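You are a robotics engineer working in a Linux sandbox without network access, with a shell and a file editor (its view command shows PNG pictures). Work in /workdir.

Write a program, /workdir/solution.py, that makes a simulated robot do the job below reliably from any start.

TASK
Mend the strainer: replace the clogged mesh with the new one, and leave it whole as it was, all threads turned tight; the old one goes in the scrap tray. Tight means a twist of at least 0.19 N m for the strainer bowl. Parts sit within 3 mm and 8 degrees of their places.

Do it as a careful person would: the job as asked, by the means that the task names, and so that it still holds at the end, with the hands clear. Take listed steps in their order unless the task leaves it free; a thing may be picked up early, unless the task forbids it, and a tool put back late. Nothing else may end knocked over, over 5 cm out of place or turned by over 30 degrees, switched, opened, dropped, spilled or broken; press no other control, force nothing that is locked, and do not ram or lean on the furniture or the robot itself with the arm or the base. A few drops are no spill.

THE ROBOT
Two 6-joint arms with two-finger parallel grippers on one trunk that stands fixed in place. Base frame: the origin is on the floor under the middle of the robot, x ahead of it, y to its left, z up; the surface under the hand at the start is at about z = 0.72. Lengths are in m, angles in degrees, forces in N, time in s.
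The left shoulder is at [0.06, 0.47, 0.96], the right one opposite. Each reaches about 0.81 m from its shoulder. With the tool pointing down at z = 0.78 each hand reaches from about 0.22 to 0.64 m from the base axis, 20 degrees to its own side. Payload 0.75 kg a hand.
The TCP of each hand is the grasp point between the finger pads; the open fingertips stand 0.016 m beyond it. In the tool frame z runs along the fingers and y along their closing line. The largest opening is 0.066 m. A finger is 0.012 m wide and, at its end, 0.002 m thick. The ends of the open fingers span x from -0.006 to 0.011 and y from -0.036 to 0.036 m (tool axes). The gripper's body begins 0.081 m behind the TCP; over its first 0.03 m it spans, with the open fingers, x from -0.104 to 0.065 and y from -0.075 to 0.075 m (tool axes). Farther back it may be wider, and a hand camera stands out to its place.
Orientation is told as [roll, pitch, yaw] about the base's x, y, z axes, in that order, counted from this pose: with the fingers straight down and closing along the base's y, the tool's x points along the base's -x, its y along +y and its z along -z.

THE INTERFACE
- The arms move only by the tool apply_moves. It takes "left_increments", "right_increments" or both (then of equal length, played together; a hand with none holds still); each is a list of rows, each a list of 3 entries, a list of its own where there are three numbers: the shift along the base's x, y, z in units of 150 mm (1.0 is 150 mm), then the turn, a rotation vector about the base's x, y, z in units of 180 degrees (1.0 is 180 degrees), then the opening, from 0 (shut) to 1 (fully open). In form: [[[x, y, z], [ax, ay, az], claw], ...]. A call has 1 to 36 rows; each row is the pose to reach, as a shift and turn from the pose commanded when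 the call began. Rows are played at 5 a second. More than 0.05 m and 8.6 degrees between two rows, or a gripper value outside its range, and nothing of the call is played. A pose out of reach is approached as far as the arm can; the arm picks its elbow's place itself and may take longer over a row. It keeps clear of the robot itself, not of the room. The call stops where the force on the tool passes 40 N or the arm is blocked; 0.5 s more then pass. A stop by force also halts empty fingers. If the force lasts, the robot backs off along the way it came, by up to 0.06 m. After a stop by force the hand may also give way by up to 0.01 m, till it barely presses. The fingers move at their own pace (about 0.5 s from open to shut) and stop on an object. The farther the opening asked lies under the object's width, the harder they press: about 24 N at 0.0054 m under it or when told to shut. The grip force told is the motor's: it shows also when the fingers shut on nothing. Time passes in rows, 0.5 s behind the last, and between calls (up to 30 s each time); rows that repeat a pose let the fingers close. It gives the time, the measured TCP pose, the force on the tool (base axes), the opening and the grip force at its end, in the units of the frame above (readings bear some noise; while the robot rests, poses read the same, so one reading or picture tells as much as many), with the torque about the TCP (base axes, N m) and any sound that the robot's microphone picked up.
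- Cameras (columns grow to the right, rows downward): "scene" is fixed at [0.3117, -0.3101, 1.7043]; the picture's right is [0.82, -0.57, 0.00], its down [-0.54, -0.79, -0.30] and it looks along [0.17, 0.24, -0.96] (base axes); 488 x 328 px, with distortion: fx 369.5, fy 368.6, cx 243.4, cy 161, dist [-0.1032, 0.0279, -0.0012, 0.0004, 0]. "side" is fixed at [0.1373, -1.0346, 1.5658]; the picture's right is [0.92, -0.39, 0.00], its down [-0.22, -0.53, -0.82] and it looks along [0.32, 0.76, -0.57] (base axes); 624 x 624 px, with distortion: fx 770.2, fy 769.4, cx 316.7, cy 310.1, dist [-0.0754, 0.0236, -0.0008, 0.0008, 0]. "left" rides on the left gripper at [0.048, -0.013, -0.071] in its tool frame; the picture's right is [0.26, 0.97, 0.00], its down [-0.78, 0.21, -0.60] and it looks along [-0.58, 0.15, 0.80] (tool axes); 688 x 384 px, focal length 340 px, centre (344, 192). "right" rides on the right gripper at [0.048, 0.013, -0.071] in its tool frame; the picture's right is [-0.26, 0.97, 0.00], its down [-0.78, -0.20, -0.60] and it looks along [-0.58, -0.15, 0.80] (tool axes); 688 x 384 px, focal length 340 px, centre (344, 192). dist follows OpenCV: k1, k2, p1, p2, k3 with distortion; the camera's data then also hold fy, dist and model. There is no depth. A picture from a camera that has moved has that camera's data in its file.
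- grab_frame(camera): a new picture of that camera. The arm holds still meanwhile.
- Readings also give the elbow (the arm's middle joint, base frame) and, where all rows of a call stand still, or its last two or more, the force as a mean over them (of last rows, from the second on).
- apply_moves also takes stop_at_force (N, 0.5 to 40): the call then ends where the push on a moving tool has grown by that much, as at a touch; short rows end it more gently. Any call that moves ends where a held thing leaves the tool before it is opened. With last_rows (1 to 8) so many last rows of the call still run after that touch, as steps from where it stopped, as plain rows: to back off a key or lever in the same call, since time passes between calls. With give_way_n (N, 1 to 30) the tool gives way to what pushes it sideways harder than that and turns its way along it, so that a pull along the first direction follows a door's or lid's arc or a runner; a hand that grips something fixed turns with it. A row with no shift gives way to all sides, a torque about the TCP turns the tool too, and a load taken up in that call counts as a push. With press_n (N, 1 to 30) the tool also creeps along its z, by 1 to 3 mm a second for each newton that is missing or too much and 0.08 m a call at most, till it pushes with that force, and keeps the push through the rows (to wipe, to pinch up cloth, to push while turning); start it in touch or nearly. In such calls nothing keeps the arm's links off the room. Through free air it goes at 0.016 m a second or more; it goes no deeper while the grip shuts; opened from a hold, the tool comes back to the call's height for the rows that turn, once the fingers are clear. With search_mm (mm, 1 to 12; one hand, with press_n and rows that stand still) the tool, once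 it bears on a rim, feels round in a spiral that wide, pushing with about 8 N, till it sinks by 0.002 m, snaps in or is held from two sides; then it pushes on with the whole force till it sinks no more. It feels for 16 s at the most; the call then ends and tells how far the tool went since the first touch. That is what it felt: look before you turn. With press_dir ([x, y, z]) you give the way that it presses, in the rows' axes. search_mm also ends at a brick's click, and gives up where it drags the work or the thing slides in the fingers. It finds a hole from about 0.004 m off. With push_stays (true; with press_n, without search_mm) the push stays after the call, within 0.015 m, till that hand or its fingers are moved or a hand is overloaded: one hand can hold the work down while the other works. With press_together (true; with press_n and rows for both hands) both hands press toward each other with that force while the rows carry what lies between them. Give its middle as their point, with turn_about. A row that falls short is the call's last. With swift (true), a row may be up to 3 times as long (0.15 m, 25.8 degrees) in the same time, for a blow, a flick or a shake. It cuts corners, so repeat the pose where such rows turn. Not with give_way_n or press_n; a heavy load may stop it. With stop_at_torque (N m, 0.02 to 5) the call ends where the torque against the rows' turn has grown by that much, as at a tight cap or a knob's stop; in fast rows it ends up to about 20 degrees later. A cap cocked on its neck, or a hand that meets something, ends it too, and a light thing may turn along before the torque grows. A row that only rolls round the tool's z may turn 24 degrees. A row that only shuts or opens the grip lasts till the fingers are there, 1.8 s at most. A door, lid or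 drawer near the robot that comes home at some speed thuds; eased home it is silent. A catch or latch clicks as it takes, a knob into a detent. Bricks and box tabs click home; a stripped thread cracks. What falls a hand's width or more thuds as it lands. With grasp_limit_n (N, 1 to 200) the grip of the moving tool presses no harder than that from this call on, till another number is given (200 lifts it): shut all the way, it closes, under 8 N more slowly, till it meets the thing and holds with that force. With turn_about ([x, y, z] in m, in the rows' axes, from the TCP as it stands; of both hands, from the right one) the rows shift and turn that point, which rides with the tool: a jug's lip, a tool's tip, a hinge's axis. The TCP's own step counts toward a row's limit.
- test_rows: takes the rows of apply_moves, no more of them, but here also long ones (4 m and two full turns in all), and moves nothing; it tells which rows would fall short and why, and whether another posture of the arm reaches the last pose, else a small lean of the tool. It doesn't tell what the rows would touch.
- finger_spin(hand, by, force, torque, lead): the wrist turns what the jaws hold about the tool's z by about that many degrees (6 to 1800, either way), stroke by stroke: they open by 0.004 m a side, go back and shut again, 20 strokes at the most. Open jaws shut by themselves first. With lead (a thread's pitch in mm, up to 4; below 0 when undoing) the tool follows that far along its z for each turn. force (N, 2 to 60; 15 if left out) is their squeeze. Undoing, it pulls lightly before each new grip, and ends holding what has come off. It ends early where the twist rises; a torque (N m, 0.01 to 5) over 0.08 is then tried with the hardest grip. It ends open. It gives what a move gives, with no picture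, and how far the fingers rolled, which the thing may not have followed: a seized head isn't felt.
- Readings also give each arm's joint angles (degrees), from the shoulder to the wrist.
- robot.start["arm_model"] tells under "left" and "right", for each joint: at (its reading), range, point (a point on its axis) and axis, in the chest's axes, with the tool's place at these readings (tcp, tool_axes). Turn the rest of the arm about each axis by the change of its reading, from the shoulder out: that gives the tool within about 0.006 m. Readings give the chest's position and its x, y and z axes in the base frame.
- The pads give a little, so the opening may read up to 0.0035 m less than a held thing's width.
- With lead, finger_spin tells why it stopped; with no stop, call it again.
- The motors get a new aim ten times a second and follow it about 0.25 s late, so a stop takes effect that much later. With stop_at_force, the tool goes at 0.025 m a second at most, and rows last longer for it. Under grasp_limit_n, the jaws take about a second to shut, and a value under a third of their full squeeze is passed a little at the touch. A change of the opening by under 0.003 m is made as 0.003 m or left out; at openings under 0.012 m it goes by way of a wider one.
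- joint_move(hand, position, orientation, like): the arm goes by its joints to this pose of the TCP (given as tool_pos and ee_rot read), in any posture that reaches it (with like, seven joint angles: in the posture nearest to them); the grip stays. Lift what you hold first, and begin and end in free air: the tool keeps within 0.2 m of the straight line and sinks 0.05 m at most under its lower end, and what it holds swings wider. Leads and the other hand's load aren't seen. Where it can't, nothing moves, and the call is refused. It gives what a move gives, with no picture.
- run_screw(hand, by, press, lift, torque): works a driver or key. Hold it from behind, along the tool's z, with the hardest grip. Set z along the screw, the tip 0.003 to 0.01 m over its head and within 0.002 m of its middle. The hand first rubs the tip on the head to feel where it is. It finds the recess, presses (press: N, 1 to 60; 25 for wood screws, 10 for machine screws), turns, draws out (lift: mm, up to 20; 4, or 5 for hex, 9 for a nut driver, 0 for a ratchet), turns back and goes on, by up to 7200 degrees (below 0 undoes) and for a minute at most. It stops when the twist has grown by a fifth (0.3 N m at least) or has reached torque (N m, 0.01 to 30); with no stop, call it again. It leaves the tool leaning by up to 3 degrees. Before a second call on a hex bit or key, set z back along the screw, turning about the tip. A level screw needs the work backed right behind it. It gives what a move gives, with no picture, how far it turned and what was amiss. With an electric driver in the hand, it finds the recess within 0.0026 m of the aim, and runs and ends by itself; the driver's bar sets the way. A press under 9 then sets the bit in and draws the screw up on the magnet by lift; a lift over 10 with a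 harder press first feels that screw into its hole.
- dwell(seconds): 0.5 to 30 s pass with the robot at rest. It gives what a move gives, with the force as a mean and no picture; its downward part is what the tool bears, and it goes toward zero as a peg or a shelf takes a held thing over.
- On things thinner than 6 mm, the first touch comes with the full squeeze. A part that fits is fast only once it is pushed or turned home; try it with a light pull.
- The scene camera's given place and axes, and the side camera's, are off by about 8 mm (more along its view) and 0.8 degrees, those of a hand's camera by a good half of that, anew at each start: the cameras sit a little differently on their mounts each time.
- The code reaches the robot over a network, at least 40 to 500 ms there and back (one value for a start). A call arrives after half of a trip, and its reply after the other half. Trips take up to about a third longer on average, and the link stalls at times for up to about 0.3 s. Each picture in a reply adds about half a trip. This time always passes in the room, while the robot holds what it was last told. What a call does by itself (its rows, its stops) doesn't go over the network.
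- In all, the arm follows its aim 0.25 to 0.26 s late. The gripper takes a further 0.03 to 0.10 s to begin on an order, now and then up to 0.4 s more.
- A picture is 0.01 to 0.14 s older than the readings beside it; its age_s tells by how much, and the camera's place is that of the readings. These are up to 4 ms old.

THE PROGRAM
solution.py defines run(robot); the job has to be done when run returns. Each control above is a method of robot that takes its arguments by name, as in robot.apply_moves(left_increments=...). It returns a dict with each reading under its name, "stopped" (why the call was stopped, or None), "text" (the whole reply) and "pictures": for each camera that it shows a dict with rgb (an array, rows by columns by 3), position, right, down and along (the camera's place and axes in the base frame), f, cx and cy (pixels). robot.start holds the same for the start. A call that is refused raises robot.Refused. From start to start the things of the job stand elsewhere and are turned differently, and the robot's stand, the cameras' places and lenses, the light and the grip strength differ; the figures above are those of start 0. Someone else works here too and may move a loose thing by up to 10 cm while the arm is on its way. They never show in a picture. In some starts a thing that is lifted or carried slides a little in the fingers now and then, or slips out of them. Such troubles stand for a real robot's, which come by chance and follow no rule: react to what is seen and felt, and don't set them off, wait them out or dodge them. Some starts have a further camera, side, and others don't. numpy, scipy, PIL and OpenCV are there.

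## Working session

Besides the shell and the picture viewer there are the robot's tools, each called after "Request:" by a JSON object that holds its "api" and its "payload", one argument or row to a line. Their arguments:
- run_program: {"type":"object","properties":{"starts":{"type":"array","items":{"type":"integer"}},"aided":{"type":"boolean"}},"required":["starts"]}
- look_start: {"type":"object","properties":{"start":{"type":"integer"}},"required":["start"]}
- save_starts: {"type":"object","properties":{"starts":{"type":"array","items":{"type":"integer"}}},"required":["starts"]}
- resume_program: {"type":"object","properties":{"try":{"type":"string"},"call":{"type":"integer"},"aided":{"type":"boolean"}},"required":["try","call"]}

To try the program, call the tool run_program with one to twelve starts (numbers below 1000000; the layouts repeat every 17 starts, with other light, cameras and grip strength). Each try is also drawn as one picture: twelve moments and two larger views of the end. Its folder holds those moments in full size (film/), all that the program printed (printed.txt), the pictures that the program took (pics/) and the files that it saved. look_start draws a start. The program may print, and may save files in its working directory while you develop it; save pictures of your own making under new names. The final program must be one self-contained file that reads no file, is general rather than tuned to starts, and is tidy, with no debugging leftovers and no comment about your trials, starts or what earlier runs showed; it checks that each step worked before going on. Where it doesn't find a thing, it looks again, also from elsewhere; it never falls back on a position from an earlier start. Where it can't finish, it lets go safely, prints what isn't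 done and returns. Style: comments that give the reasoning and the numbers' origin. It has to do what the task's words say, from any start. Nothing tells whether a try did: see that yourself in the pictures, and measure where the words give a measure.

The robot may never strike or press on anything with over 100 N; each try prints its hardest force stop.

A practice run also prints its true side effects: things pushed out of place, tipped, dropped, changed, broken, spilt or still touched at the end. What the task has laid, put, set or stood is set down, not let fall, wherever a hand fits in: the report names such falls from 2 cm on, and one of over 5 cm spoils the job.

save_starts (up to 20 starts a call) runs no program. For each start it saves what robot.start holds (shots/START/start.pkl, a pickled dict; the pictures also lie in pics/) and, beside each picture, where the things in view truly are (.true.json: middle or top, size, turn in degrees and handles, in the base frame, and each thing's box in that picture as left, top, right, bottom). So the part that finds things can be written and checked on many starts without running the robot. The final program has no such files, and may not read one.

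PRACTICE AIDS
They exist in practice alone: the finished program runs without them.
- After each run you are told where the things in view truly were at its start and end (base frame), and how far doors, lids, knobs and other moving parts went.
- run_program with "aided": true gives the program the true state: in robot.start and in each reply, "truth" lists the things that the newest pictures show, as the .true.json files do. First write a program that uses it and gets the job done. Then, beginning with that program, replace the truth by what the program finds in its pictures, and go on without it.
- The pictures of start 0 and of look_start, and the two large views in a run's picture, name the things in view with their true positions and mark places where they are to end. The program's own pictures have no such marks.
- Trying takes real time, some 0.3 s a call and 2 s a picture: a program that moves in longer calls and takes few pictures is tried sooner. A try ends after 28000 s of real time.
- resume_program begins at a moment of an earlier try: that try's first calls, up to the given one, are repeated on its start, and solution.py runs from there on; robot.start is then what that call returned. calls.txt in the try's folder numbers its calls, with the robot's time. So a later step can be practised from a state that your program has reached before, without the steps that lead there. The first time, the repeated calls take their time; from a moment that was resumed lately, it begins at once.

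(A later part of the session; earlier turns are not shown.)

View /workdir/view/m_scene.png

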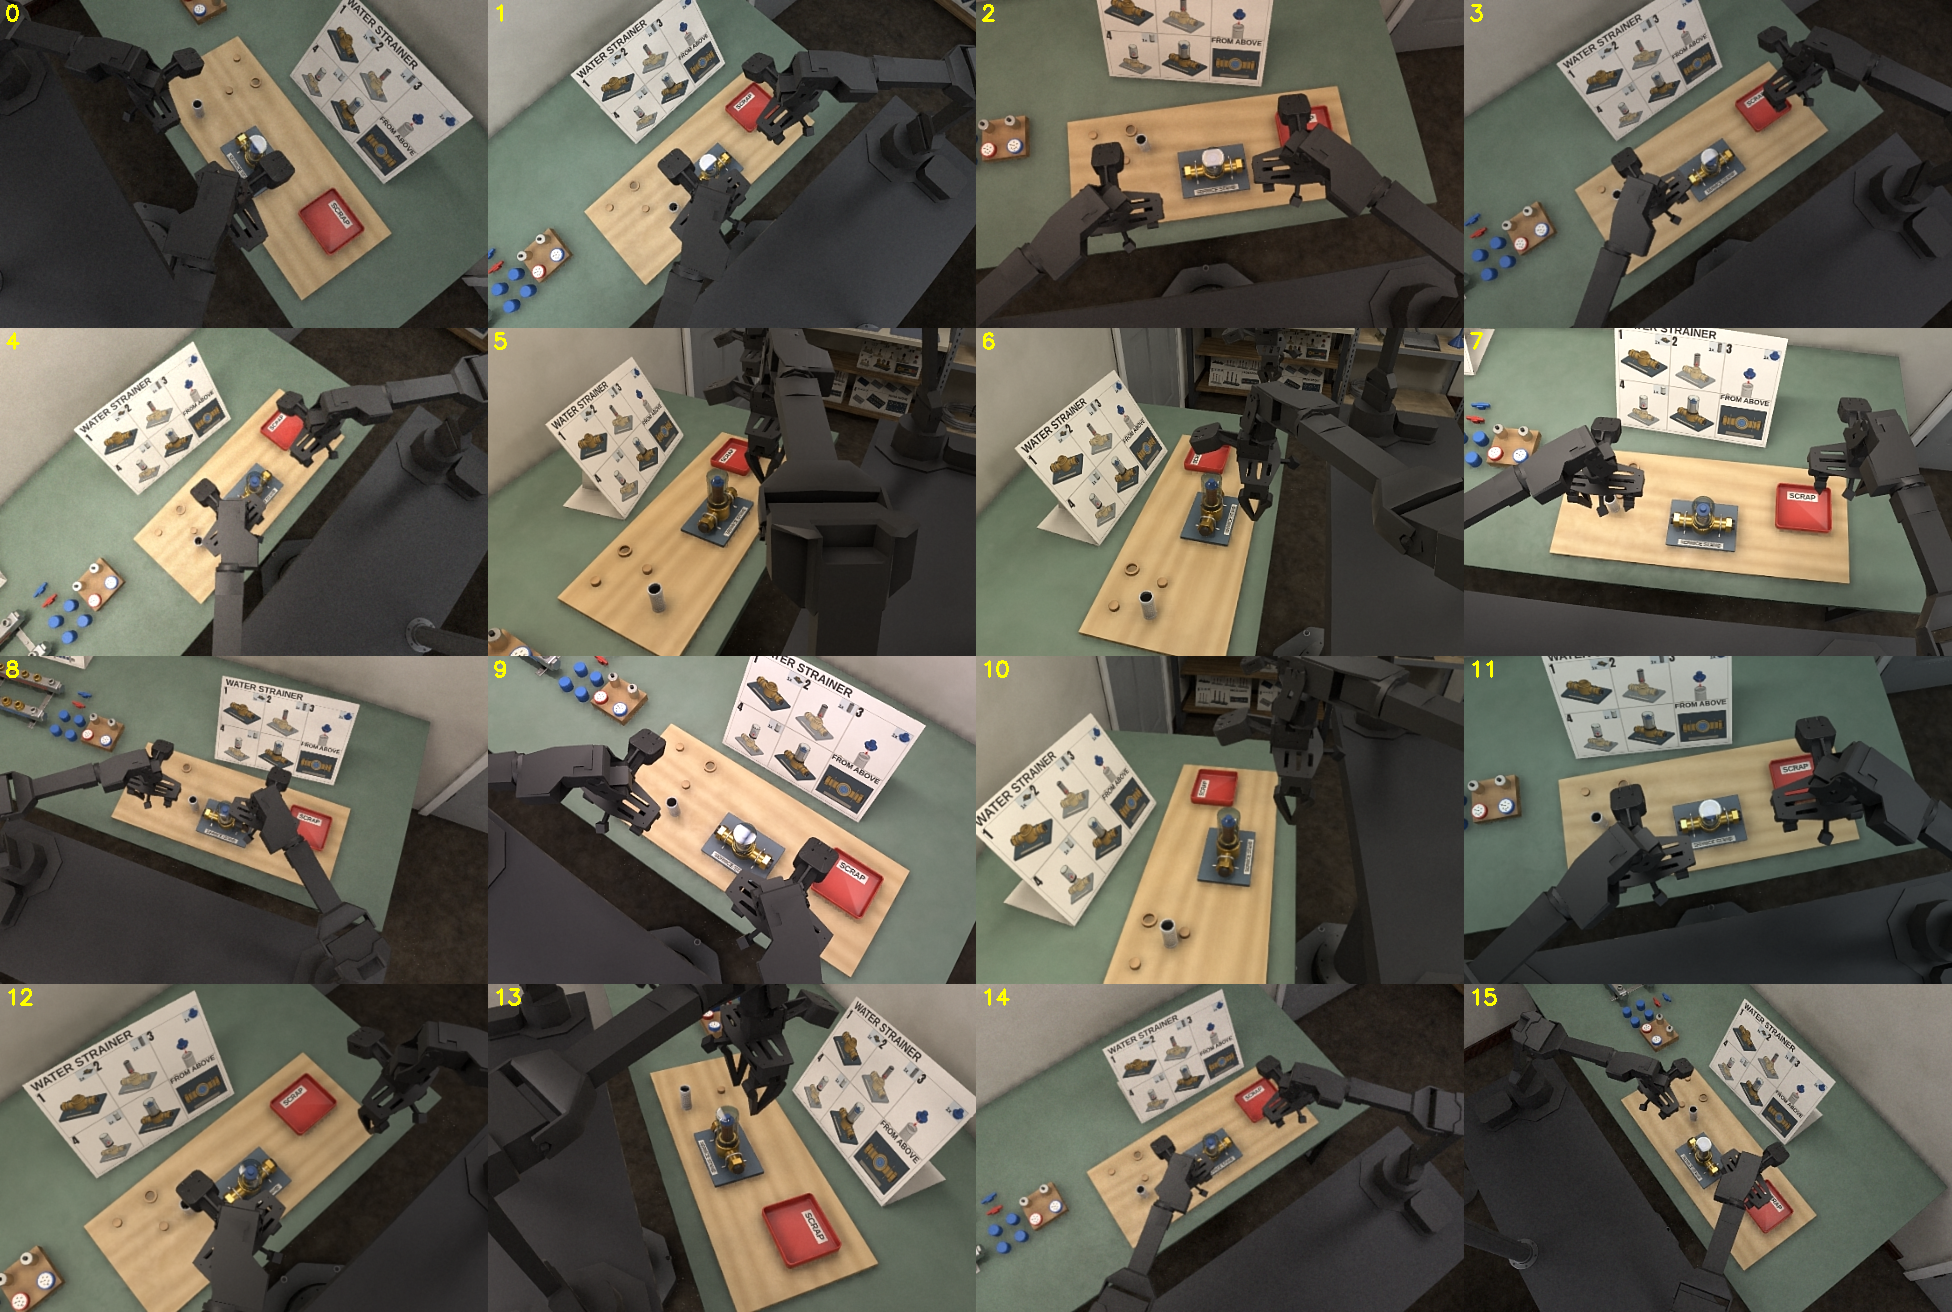

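View /workdir/view/m_side.png

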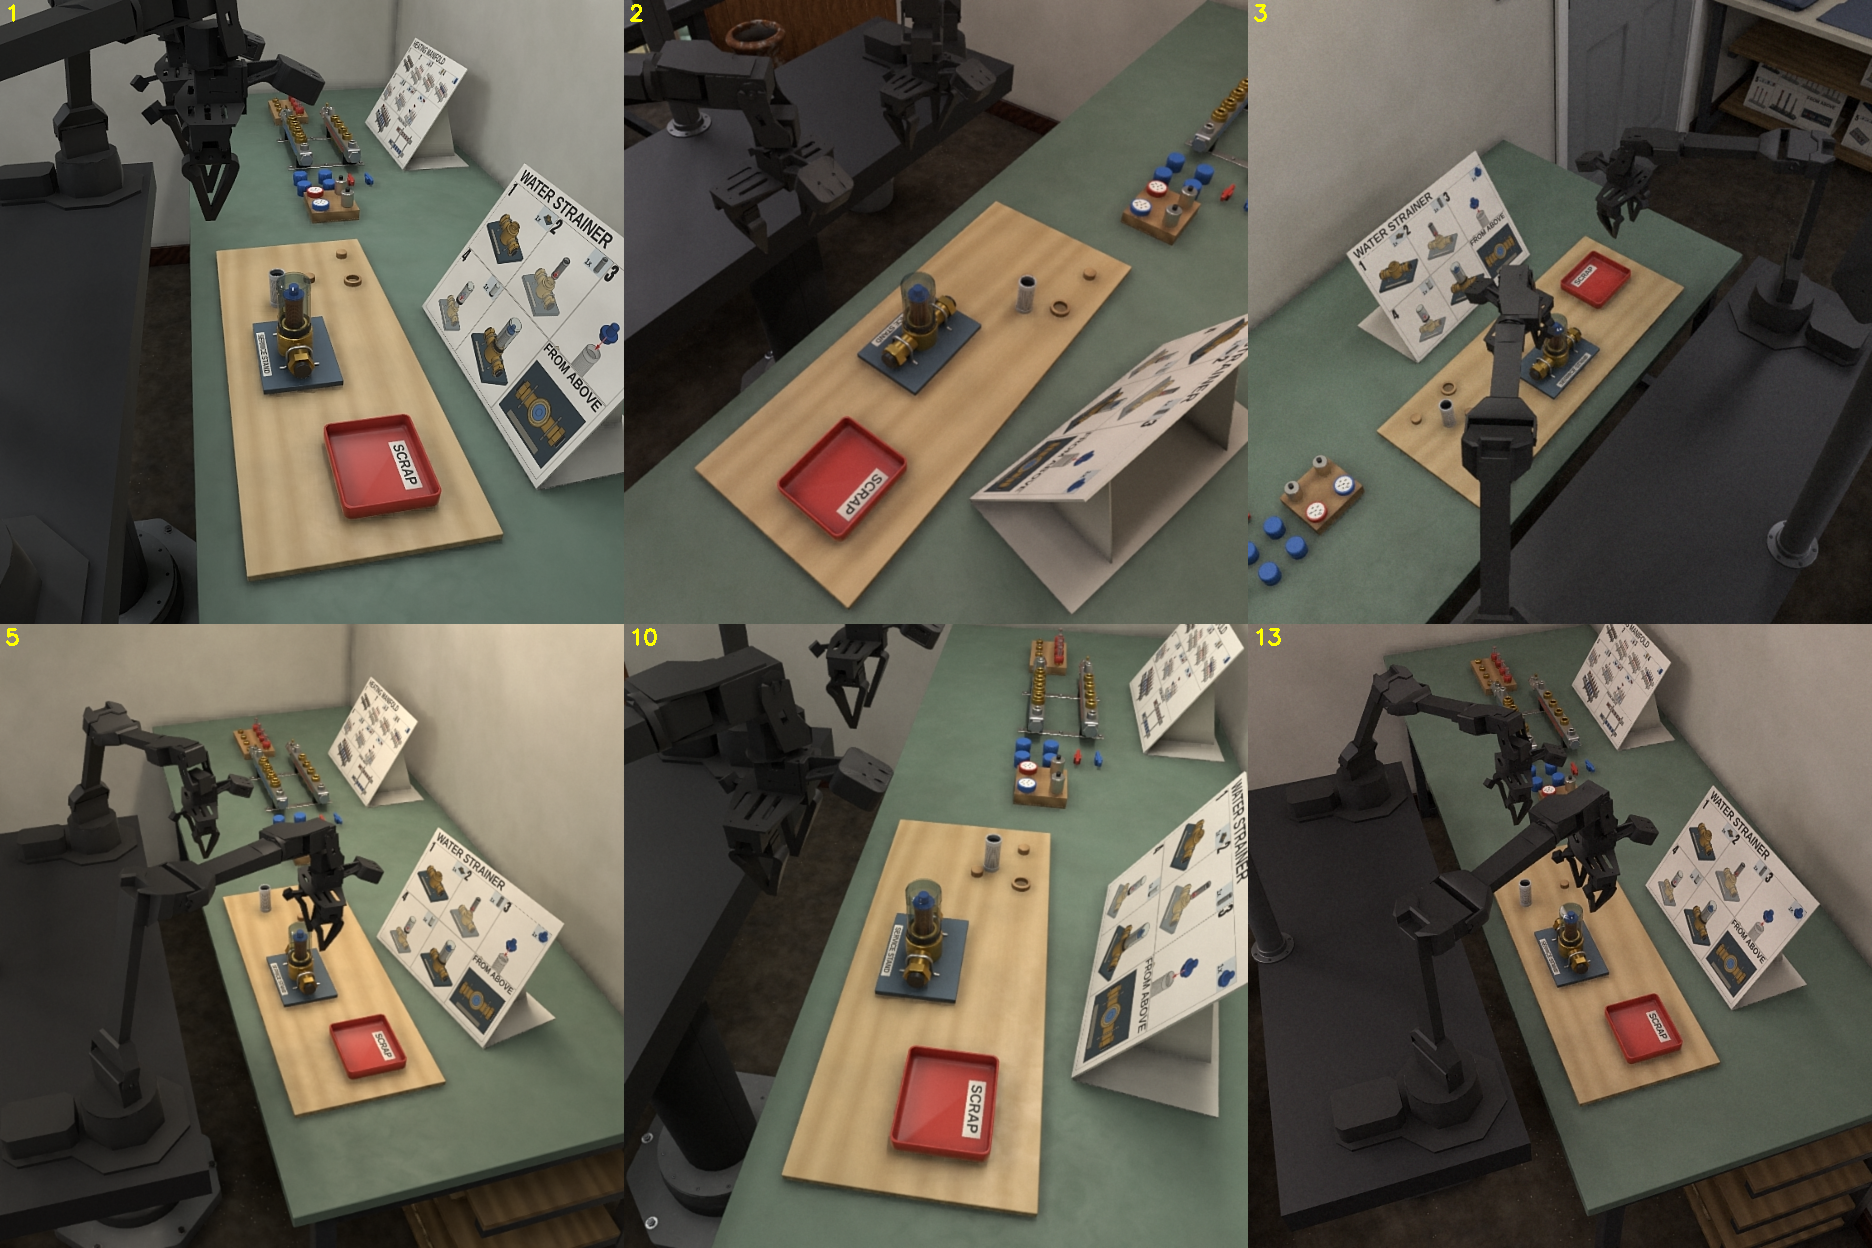

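View /workdir/view/a.png

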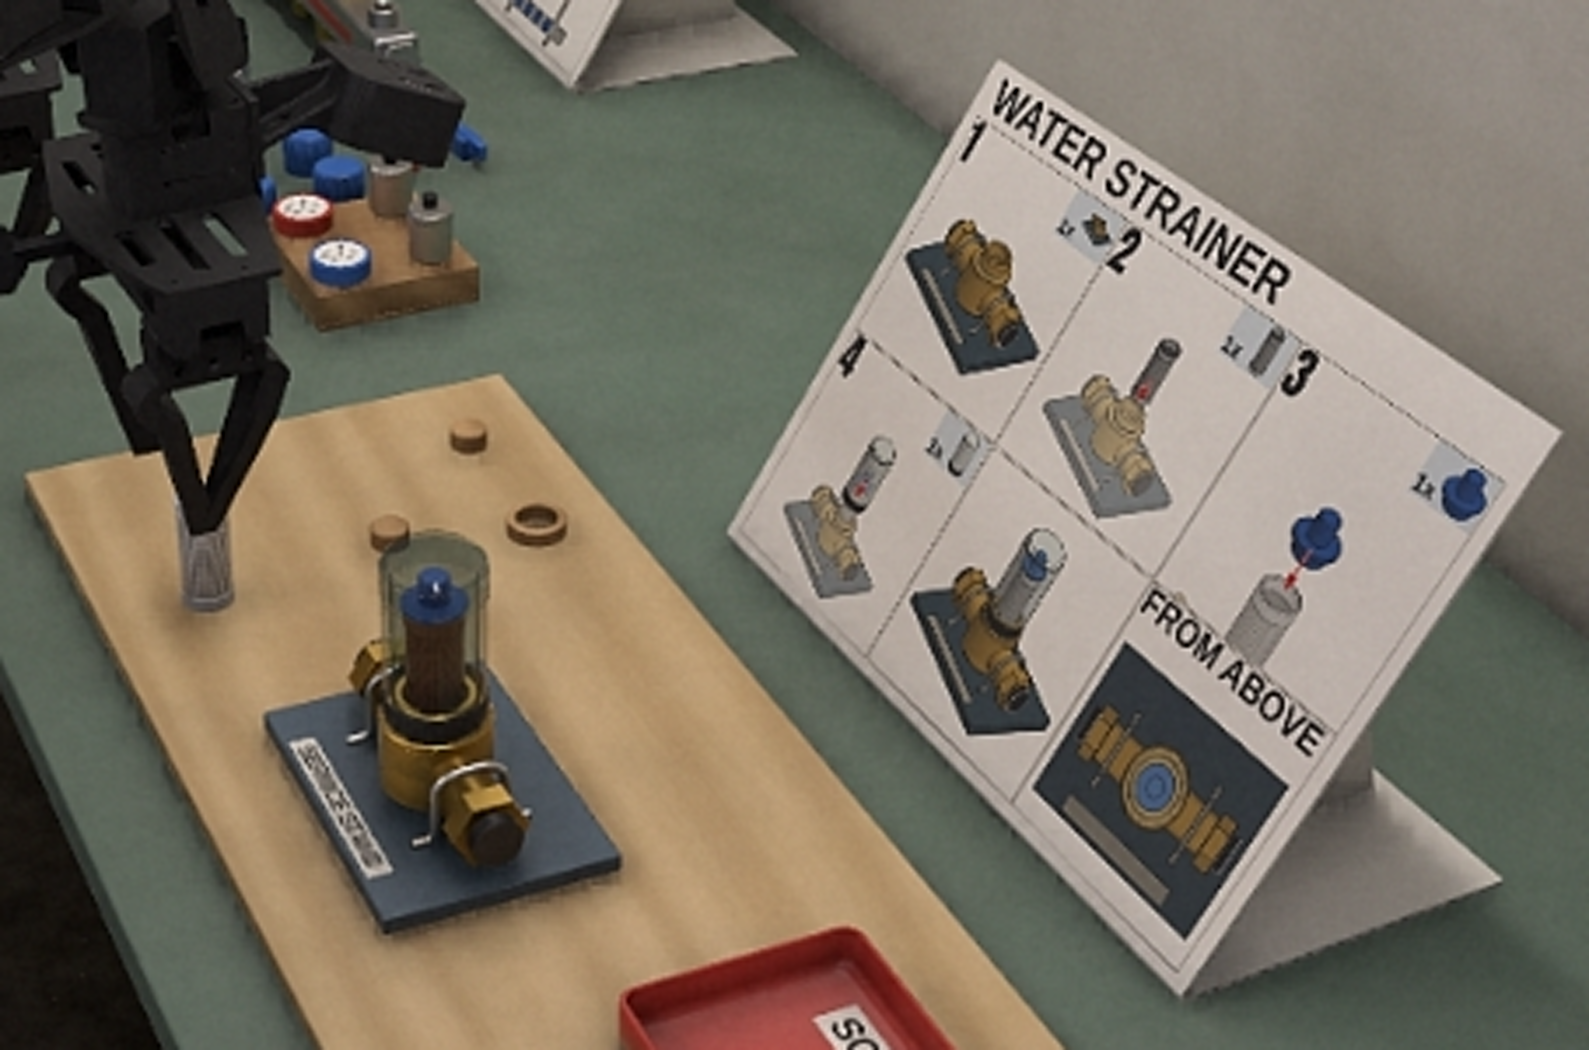

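```bash
cd /workdir; cat > solution.py <<'E'
import numpy as np, pickle, os, time
from scipy.spatial.transform import Rotation as Rot
R0=np.diag([-1.,1,-1])
def pose(r,h):
    return np.array(r[h+'_tool_pos']), Rot.from_euler('xyz',r[h+'_ee_rot'],degrees=True).as_matrix()@R0
def orient(head,lean,roll=0):
    return Rot.from_euler('z',head,degrees=True).as_matrix()@Rot.from_euler('y',-lean,degrees=True).as_matrix()@Rot.from_euler('z',roll,degrees=True).as_matrix()@R0
LOG=[]
def run(robot):
    print(os.getcwd(), os.listdir('.'), dir(robot))
    st=robot.start
    T={t['name']:t for t in st['truth'] if 'centre' in t}
    print(st['truth'])
    cmd={h:pose(st,h) for h in('left','right')}
    def go(h,p,R,claw=1,step=0.025,**kw):
        p0,Rc=cmd[h]
        d=np.array(p)-p0; w=Rot.from_matrix(R@Rc.T).as_rotvec(degrees=True)
        n=int(max(np.linalg.norm(d)/step,np.linalg.norm(w)/6,1))+1
        rows=[[list(d*k/n/0.15),list(w*k/n/180),claw] for k in range(1,n+1)]
        rows+=[rows[-1]]*2
        t=time.time()
        r=robot.apply_moves(**{h+'_increments':rows},**kw)
        cmd[h]=(np.array(p),R)
        pm,Rm=pose(r,h)
        print('go',h,np.round(p,4),'err mm',np.round((pm-p)*1000,1),'rot',np.round(Rot.from_matrix(Rm@R.T).as_rotvec(degrees=True),1),r[h+'_contact_force'],r['time_s'],list(r['pictures']),round(time.time()-t,2))
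        return r
    def snap(h):
        t=time.time()
        r=robot.grab_frame(camera=h); LOG.append(r); print('snap',len(LOG)-1,round(time.time()-t,2)); return r
    S=np.array(T['strainer stand']['centre'])
    head=np.degrees(np.arctan2(S[1]+0.47,S[0]-0.06))
    r=go('left',[0.33,0.25,1.05],R0)
    print(r['text']); print(list(r))
    r=go('right',[S[0],S[1],1.0],R0); r=snap('right'); print(r['text']); print(list(r))
    go('right',[S[0],S[1],0.93],R0); snap('right')
    go('right',[S[0],S[1],0.93],orient(head,0)); snap('right')
    go('right',[S[0],S[1],0.93],orient(head,0),0); snap('right')
    go('right',[S[0],S[1],0.93],orient(head,0),0.5); snap('right')
    u=np.array([np.cos(np.radians(head)),np.sin(np.radians(head)),0])
    go('right',S*[1,1,0]-0.07*u+[0,0,0.93],orient(head,20)); snap('right')
    go('right',S*[1,1,0]-0.07*u+[0,0,0.85],orient(head,20)); snap('right')
    go('right',S*[1,1,0]-0.07*u+[0,0,0.83],orient(head,40)); snap('right')
    go('right',S*[1,1,0]-0.07*u+[0,0,0.93],orient(head,20))
    snap('side'); snap('scene')
    pickle.dump(LOG,open('log.pkl','wb'))
E
```

```text
(no output)
```

Request:
{"api": "run_program", "payload": {
  "starts": [3],
  "aided": true
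}}

```text
start 3: the program ran to its end; ended at 26 s after 20 calls; force stops 0; side effects: none; picture: runs/002_start3/film.png
truly, at the start (base frame, m): new mesh middle [0.495, 0.131, 0.765], turned -26.0 degrees; mesh plug middle [0.413, -0.13, 0.852], turned -90.0 degrees; strainer bowl middle [0.413, -0.13, 0.831], turned -90.0 degrees; clogged mesh middle [0.413, -0.13, 0.815], turned -90.0 degrees; scrap tray top [0.483, -0.38, 0.736], turned -90.0 degrees; strainer stand middle [0.413, -0.13, 0.765], turned -90.0 degrees; scrap tray middle [0.483, -0.38, 0.744], turned -90.0 degrees; strainer kit board middle [0.453, -0.13, 0.732], turned -90.0 degrees
truly, at the end (base frame, m): new mesh middle [0.495, 0.131, 0.765], turned -26.0 degrees; mesh plug middle [0.413, -0.13, 0.852], turned -90.0 degrees; strainer bowl middle [0.413, -0.13, 0.831], turned -90.0 degrees; clogged mesh middle [0.413, -0.13, 0.815], turned -90.0 degrees; scrap tray top [0.483, -0.38, 0.736], turned -90.0 degrees; strainer stand middle [0.413, -0.13, 0.765], turned -90.0 degrees; strainer kit board middle [0.453, -0.13, 0.732], turned -90.0 degrees; scrap tray middle [0.483, -0.38, 0.744], turned -90.0 degrees; blue thermometer middle [0.548, 0.374, 0.743], turned -90.0 degrees; leaflet middle [0.765, -0.152, 0.853], turned -88.0 degrees; red thermometer middle [0.548, 0.446, 0.743], turned -90.0 degrees; air vent middle [0.61, 0.374, 0.762], turned -90.0 degrees; square parts block middle [0.579, 0.41, 0.733], turned -90.0 degrees; air vent middle [0.61, 0.446, 0.762], turned -90.0 degrees
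 0.5 0.1] [6.2, -5.9, 2.3] 2.9 [] 2.3
time_s: 2.9
left_tool_pos: [0.3332, 0.2456, 1.0515]
left_ee_rot: [0.1, 0.5, 0.1]
left_contact_force: [6.2, -5.9, 2.3]
left_mean force: [6.51, -5.53, 1.82]
left_moment: [-0.12, -0.2, -0.02]
left_gripper_width: 0.0661
left_gripper_force: 0.0
left_joint angles: [39.3, -0.8, 0.0, 92.6, 0.2, 88.7, 39.3]
left_elbow: [0.1028, 0.4349, 1.2611]
right_tool_pos: [0.3898, -0.3289, 1.0209]
right_ee_rot: [-0.2, 0.5, 0.1]
right_contact_force: [0.7, -0.2, 1.3]
right_mean force: [0.2, -0.06, 0.4]
right_moment: [-0.04, 0.08, 0.0]
right_gripper_width: 0.0661
right_gripper_force: 0.0
right_joint angles: [23.1, 0.7, 0.0, 96.7, 0.0, 83.2, 22.9]
right_elbow: [0.1181, -0.4449, 1.2591]
left joints allow a turn about the tool's z of: [210.0, -130.0]
chest position: [-0.0001, -0.0, 0.9599]
chest axes: [[1.0, 0.0, 0.0], [0.0, 1.0, 0.0], [0.0, 0.0, 1.0]]
['stopped', 'text', 'time_s', 'left_tool_pos', 'left_ee_rot', 'left_contact_force', 'left_mean force', 'left_moment', 'left_gripper_width', 'left_gripper_force', 'left_joint angles', 'left_elbow', 'right_tool_pos', 'right_ee_rot', 'right_contact_force', 'right_mean force', 'right_moment', 'right_gripper_width', 'right_gripper_force', 'right_joint angles', 'right_elbow', "left joints allow a turn about the tool's z of", 'chest position', 'chest axes', 'truth', 'pictures']
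go right [ 0.413 -0.13   1.   ] err mm [ 0.  -1.7 -0.8] rot [-0.1 -0.1 -0.1] [-8.6, -8.8, -3.7] 5.8 [] 1.92
snap 0 0.78
taken
['stopped', 'text', 'taken', 'truth', 'pictures']
go right [ 0.413 -0.13   0.93 ] err mm [ 0.2 -1.3  3.3] rot [ 0.2 -0.4 -0.1] [0.7, 0.4, 3.9] 7.9 [] 0.99
snap 1 0.61
go right [ 0.413 -0.13   0.93 ] err mm [-0.5 -0.9  1.3] rot [ 0.3 -0.1 -0.1] [-2.8, -1.8, 0.1] 11.0 [] 1.6
snap 2 0.83
go right [ 0.413 -0.13   0.93 ] err mm [-0.5 -0.6  0.2] rot [ 0.2 -0.1 -0.1] [1.0, 1.3, 2.7] 13.3 [] 1.06
snap 3 0.6
go right [ 0.413 -0.13   0.93 ] err mm [-0.7 -0.6 -0.2] rot [ 0.2  0.1 -0.1] [0.5, 0.7, 2.2] 15.3 [] 0.89
snap 4 0.6
go right [ 0.3626 -0.1786  0.93  ] err mm [-1.1 -0.5 -8.1] rot [-0.5  1.1  0.4] [6.4, 6.3, -0.2] 17.7 [] 1.48
snap 5 1.08
go right [ 0.3626 -0.1786  0.85  ] err mm [-0.1 -0.   5.3] rot [ 0.9 -0.2  0.4] [0.9, 1.9, 4.3] 20.1 [] 1.46
snap 6 0.63
go right [ 0.3626 -0.1786  0.83  ] err mm [ 0.  -0.6  5. ] rot [ 0.3 -0.2  0.3] [1.8, 1.9, 3.2] 22.5 [] 1.42
snap 7 0.74
go right [ 0.3626 -0.1786  0.93  ] err mm [ -3.4  -4.1 -12. ] rot [-0.9  1.3  0.1] [-0.5, -1.1, -5.7] 25.2 [] 1.89
snap 8 0.91
snap 9 0.55
```

```bash
cd /workdir; ls -R runs | head -80; head -c 2500 runs/002_start3/printed.txt; cat runs/002_start3/calls.txt | head -8
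```

```text
runs:
002_start3

runs/002_start3:
calls.txt
film
film.png
log.pkl
pics
printed.txt
solution.py

runs/002_start3/film:
00_0s.png
01_6s.png
02_6s.png
03_11s.png
04_11s.png
05_18s.png
06_18s.png
07_23s.png
08_23s.png
09_26s.png
10_26s.png
11_26s.png

runs/002_start3/pics:
000_left.json
000_left.png
000_right.json
000_right.png
000_scene.json
000_scene.png
000_side.json
000_side.png
004_right.json
004_right.png
006_right.json
006_right.png
009_right.json
009_right.png
011_right.json
011_right.png
013_right.json
013_right.png
016_right.json
016_right.png
018_right.json
018_right.png
020_right.json
020_right.png
023_side.json
023_side.png
024_scene.json
024_scene.png
/workdir/runs/002_start3 ['.link', 'solution.py', 'printed.txt', 'pics'] ['Refused', '__class__', '__delattr__', '__dict__', '__dir__', '__doc__', '__eq__', '__firstlineno__', '__format__', '__ge__', '__getattr__', '__getattribute__', '__getstate__', '__gt__', '__hash__', '__init__', '__init_subclass__', '__le__', '__lt__', '__module__', '__ne__', '__new__', '__reduce__', '__reduce_ex__', '__repr__', '__setattr__', '__sizeof__', '__static_attributes__', '__str__', '__subclasshook__', '__weakref__', '_answer', '_n', 'start']
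[{'name': 'new mesh', 'centre': [0.495, 0.131, 0.765], 'size': [0.029, 0.029, 0.066], 'yaw': -26.0, 'tilt': 0, 'foot_top_z': [0.732, 0.798]}, {'name': 'mesh plug', 'centre': [0.413, -0.13, 0.852], 'size': [0.032, 0.032, 0.025], 'yaw': -90.0, 'tilt': 0, 'foot_top_z': [0.84, 0.865]}, {'name': 'strainer bowl', 'centre': [0.413, -0.13, 0.831], 'size': [0.05, 0.05, 0.089], 'yaw': -90.0, 'tilt': 0, 'foot_top_z': [0.786, 0.875]}, {'name': 'clogged mesh', 'centre': [0.413, -0.13, 0.815], 'size': [0.029, 0.029, 0.066], 'yaw': -90.0, 'tilt': 0, 'foot_top_z': [0.782, 0.848]}, {'name': 'scrap tray', 'top': [0.483, -0.38, 0.736], 'size': [0.134, 0.114], 'yaw': -90.0}, {'name': 'strainer stand', 'centre': [0.413, -0.13, 0.765], 'size': [0.17, 0.12, 0.066], 'yaw': -90.0, 'tilt': 0, 'foot_top_z': [0.732, 0.798]}, {'name': 'scrap tray', 'centre': [0.483, -0.38, 0.744], 'size': [0.14, 0.12, 0.025], 'yaw': -90.0, 'tilt': 0, 'foot_top_z': [0.732, 0.757]}, {'name': 'strainer kit board', 'centre': [0.453, -0.13, 0.732], 'size': [0.74, 0.3, 0.024], 'yaw': -90.0, 'tilt': 0, 'foot_top_z': [0.72, 0.744]}]
go left [0.33 0.25 1.05] err mm [ 3.2 -4.4  1.5] rot [0.1 0.5 0.1] [6.2, -5.9, 2.3] 2.9 [] 2.3
time_s: 2.9
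left_tool_pos: [0.3332, 0.2456, 1.0515]
left_ee_rot: [0.1, 0.5, 0.1]
left_contact_force: [6.2, -5.9, 2.3]
left_mean force: [6.51, -5.53, 1.82]
left_moment: [-0.12, -0.2, -0.02]
left_gripper_width: 0.0661
left_gripper_force: 0.0
left_joint angles: [39.3, -0.8, 0.0, 92.6, 0.2, 88.7, 39.3]
left_elbow: [0.1028, 0.4349, 1.2611]
right_tool_pos: [0.3898, -0.3289, 1.0209]
right_ee_rot: [-0.2, 0.5, 0.1]
right_contact_force: [0.7, -0.2, 1.3]
right_mean force: [0.2, -0.06, 0.4]
right_moment: [-0.04, 0.08, 0.0]
right_gripper_width: 0.0661
right_gripper_force: 0.0
right_joint angles: [23.1, 0.7, 0.0, 96.7, 0.0, 83.2, 22.9]
right_elbow: [0.1181, -0.4449, 1.2591]
left joints allow a turn about the tool's z of: [210.0, -130.0]
chest position: [-0.0001, -0.0, 0.9599]
chest1 2.9 s apply_moves
2 5.8 s apply_moves
3 6.0 s grab_frame
4 7.9 s apply_moves
5 8.1 s grab_frame
6 11.0 s apply_moves
7 11.2 s grab_frame
8 13.3 s apply_moves
```

```bash
cd /workdir; cat > tools/tile.py <<'E'
import sys, numpy as np, cv2, os
cols=int(sys.argv[1]); sc=float(sys.argv[2]); fs=sys.argv[3:]
ims=[]
for f in fs:
    im=cv2.imread(f)
    im=cv2.resize(im,None,fx=sc,fy=sc,interpolation=cv2.INTER_CUBIC if sc>1 else cv2.INTER_AREA)
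    cv2.putText(im,os.path.basename(f),(5,20),0,0.6,(0,255,255),2); ims.append(im)
H=max(i.shape[0] for i in ims); W=max(i.shape[1] for i in ims)
ims=[cv2.copyMakeBorder(i,0,H-i.shape[0],0,W-i.shape[1],0) for i in ims]
while len(ims)%cols: ims.append(np.zeros_like(ims[0]))
cv2.imwrite('/workdir/view/m.png',np.vstack([np.hstack(ims[i:i+cols]) for i in range(0,len(ims),cols)]))
E
cd runs/002_start3/pics; python3 /workdir/tools/tile.py 2 1.3 004_right.png 006_right.png 009_right.png 011_right.png 013_right.png 016_right.png 018_right.png 020_right.png
```

```text
(no output)
```

View /workdir/view/m.png

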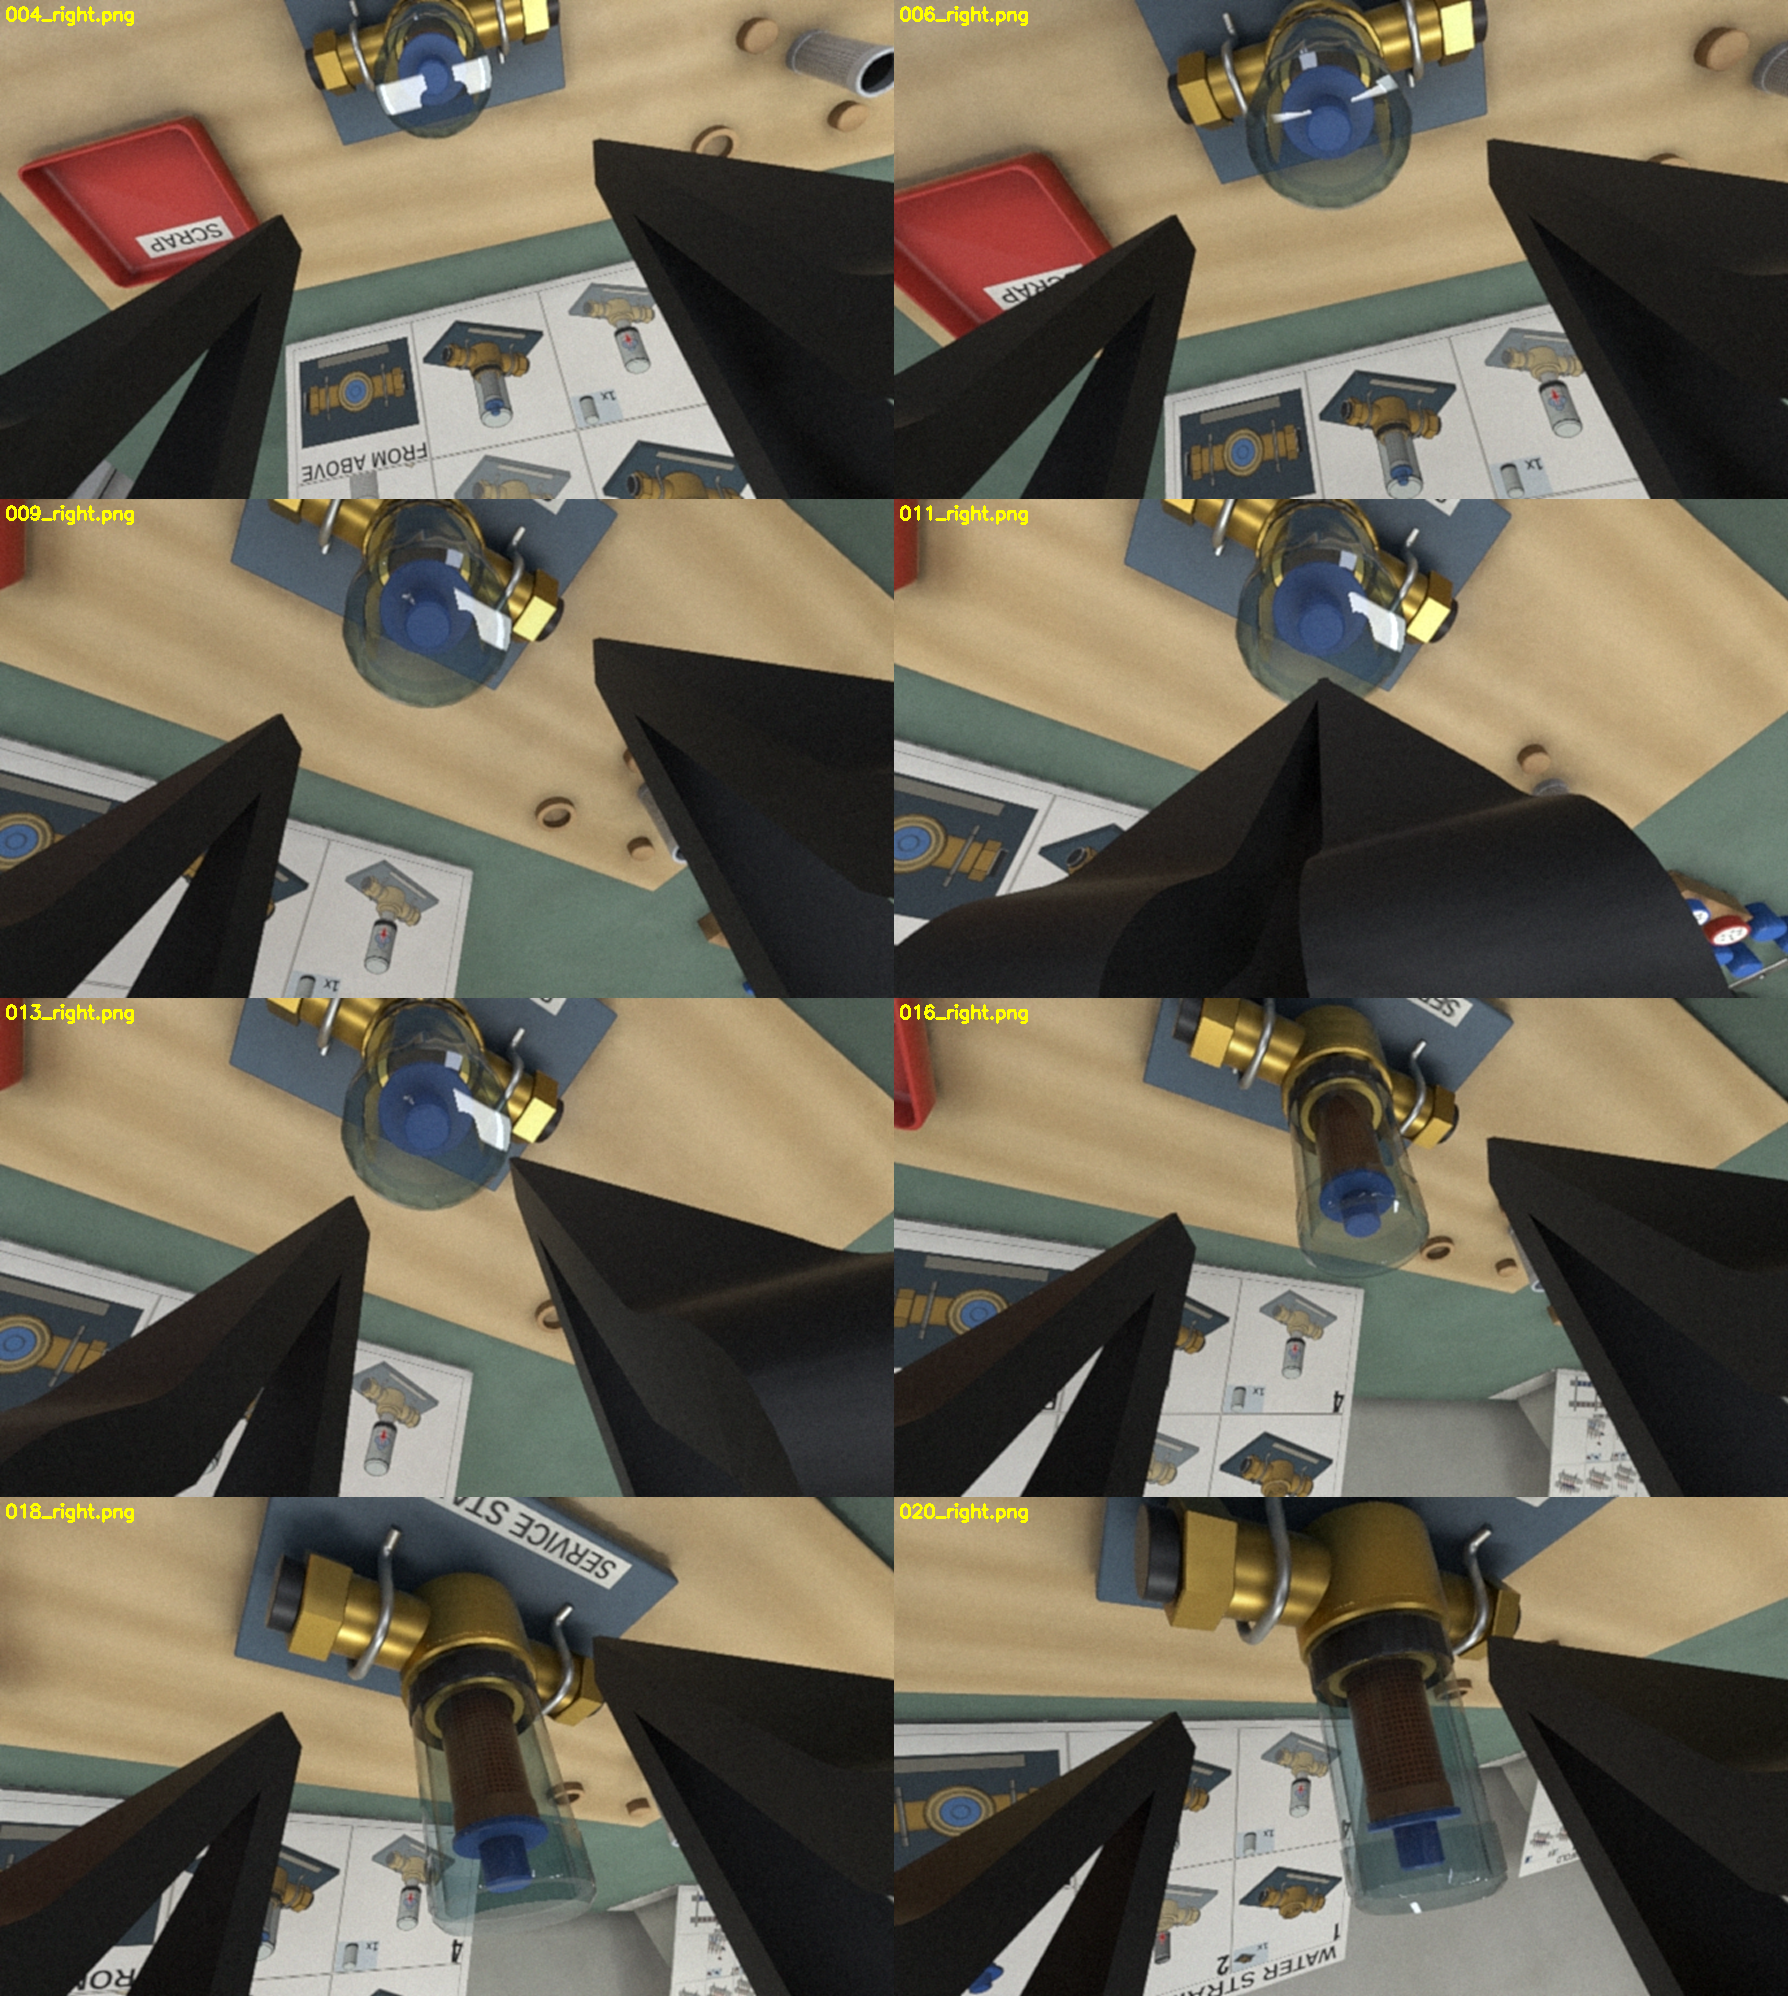

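```bash
cd /workdir; cat > tools/vis.py <<'E'
import numpy as np, cv2, pickle, json, glob
from scipy.spatial.transform import Rotation as Rot
class Cam:
    def __init__(s,pic):
        s.rgb=pic.get('rgb'); s.p=np.array(pic['position'],float)
        M=np.array([pic['right'],pic['down'],pic['along']],float); u,_,v=np.linalg.svd(M); s.M=u@v
        s.f=np.array([pic['f'],pic.get('fy',pic['f'])]); s.c=np.array([pic['cx'],pic['cy']]); s.dist=np.array(pic.get('dist',np.zeros(5)),float)
    def project(s,P):
        q=(np.asarray(P,float)-s.p)@s.M.T; z=np.maximum(q[...,2:],1e-3); n=q[...,:2]/z
        if s.dist.any():
            k1,k2,p1,p2,k3=s.dist; x,y=n[...,0],n[...,1]; r=x*x+y*y; g=1+k1*r+k2*r*r+k3*r**3
            n=np.stack([x*g+2*p1*x*y+p2*(r+2*x*x),y*g+p1*(r+2*y*y)+2*p2*x*y],-1)
        return n*s.f+s.c
    def ray(s,px):
        n=(np.asarray(px,float)-s.c)/s.f
        if s.dist.any(): n=cv2.undistortPoints(n.reshape(-1,1,2),np.eye(3),s.dist).reshape(n.shape)
        d=np.concatenate([n,np.ones(n.shape[:-1]+(1,))],-1)@s.M
        return d/np.linalg.norm(d,axis=-1,keepdims=True)
    def on(s,px,z):
        d=s.ray(px); return s.p+d*((z-s.p[2])/d[...,2:])
def circle(c,r,n=60):
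    a=np.linspace(0,2*np.pi,n+1); return np.array(c)+r*np.stack([np.cos(a),np.sin(a),0*a],-1)
def rect(c,hx,hy,n=20):
    C=np.array([[-hx,-hy,0],[hx,-hy,0],[hx,hy,0],[-hx,hy,0],[-hx,-hy,0]])+c
    return np.vstack([np.linspace(C[i],C[i+1],n) for i in range(4)])
def draw(im,cam,P,sc=1,col=(0,255,0)):
    ok=((P-cam.p)@cam.M[2])>0.01
    q=(cam.project(P)+0.5)*sc-0.5
    for i in range(len(q)-1):
        if ok[i] and ok[i+1] and np.abs(q[i:i+2]).max()<2e4: cv2.line(im,tuple((q[i]*16).astype(int)),tuple((q[i+1]*16).astype(int)),col,1,cv2.LINE_AA,4)
def big(cam,sc): return cv2.resize(cam.rgb[:,:,::-1],None,fx=sc,fy=sc,interpolation=cv2.INTER_CUBIC)
def tile(ims,cols,name='/workdir/view/m.png'):
    ims=list(ims)
    H=max(i.shape[0] for i in ims); W=max(i.shape[1] for i in ims)
    ims=[cv2.copyMakeBorder(i,0,H-i.shape[0],0,W-i.shape[1],0) for i in ims]
    while len(ims)%cols: ims.append(np.zeros_like(ims[0]))
    cv2.imwrite(name,np.vstack([np.hstack(ims[i:i+cols]) for i in range(0,len(ims),cols)]))
def truth(s):
    T={}
    for f in glob.glob(f'/workdir/shots/{s}/pics/*.true.json'):
        for t in json.load(open(f))['things']:
            if 'centre' in t: T[t['name']]=np.array(t['centre'])
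    return T
def start(s): return pickle.load(open(f'/workdir/shots/{s}/start.pkl','rb'))
E
cat > /tmp/a.py <<'E'
import sys; sys.path.insert(0,'/workdir/tools')
from vis import *
L=pickle.load(open('/workdir/runs/002_start3/log.pkl','rb'))
ims=[]
def ov(pic,S):
    cam=Cam(pic); im=big(cam,1.3)
    draw(im,cam,rect(S+[0.04,0,0.732],0.15,0.37),1.3)
    draw(im,cam,rect(S+[0,0,0.740],0.06,0.085),1.3)
    draw(im,cam,circle(S+[0,0,0.875],0.025),1.3)
    draw(im,cam,circle(S+[0,0,0.786],0.025),1.3)
    return im
for k in (0,2,5,6): ims.append(ov(L[k]['pictures']['right'],np.array([0.413,-0.13,0])))
for s in (0,5):
    for h in ('left','right'): ims.append(ov(start(s)['pictures'][h],truth(s)['strainer stand']*[1,1,0]))
tile(ims,2)
E
python3 /tmp/a.py
```

```text
(no output)
```

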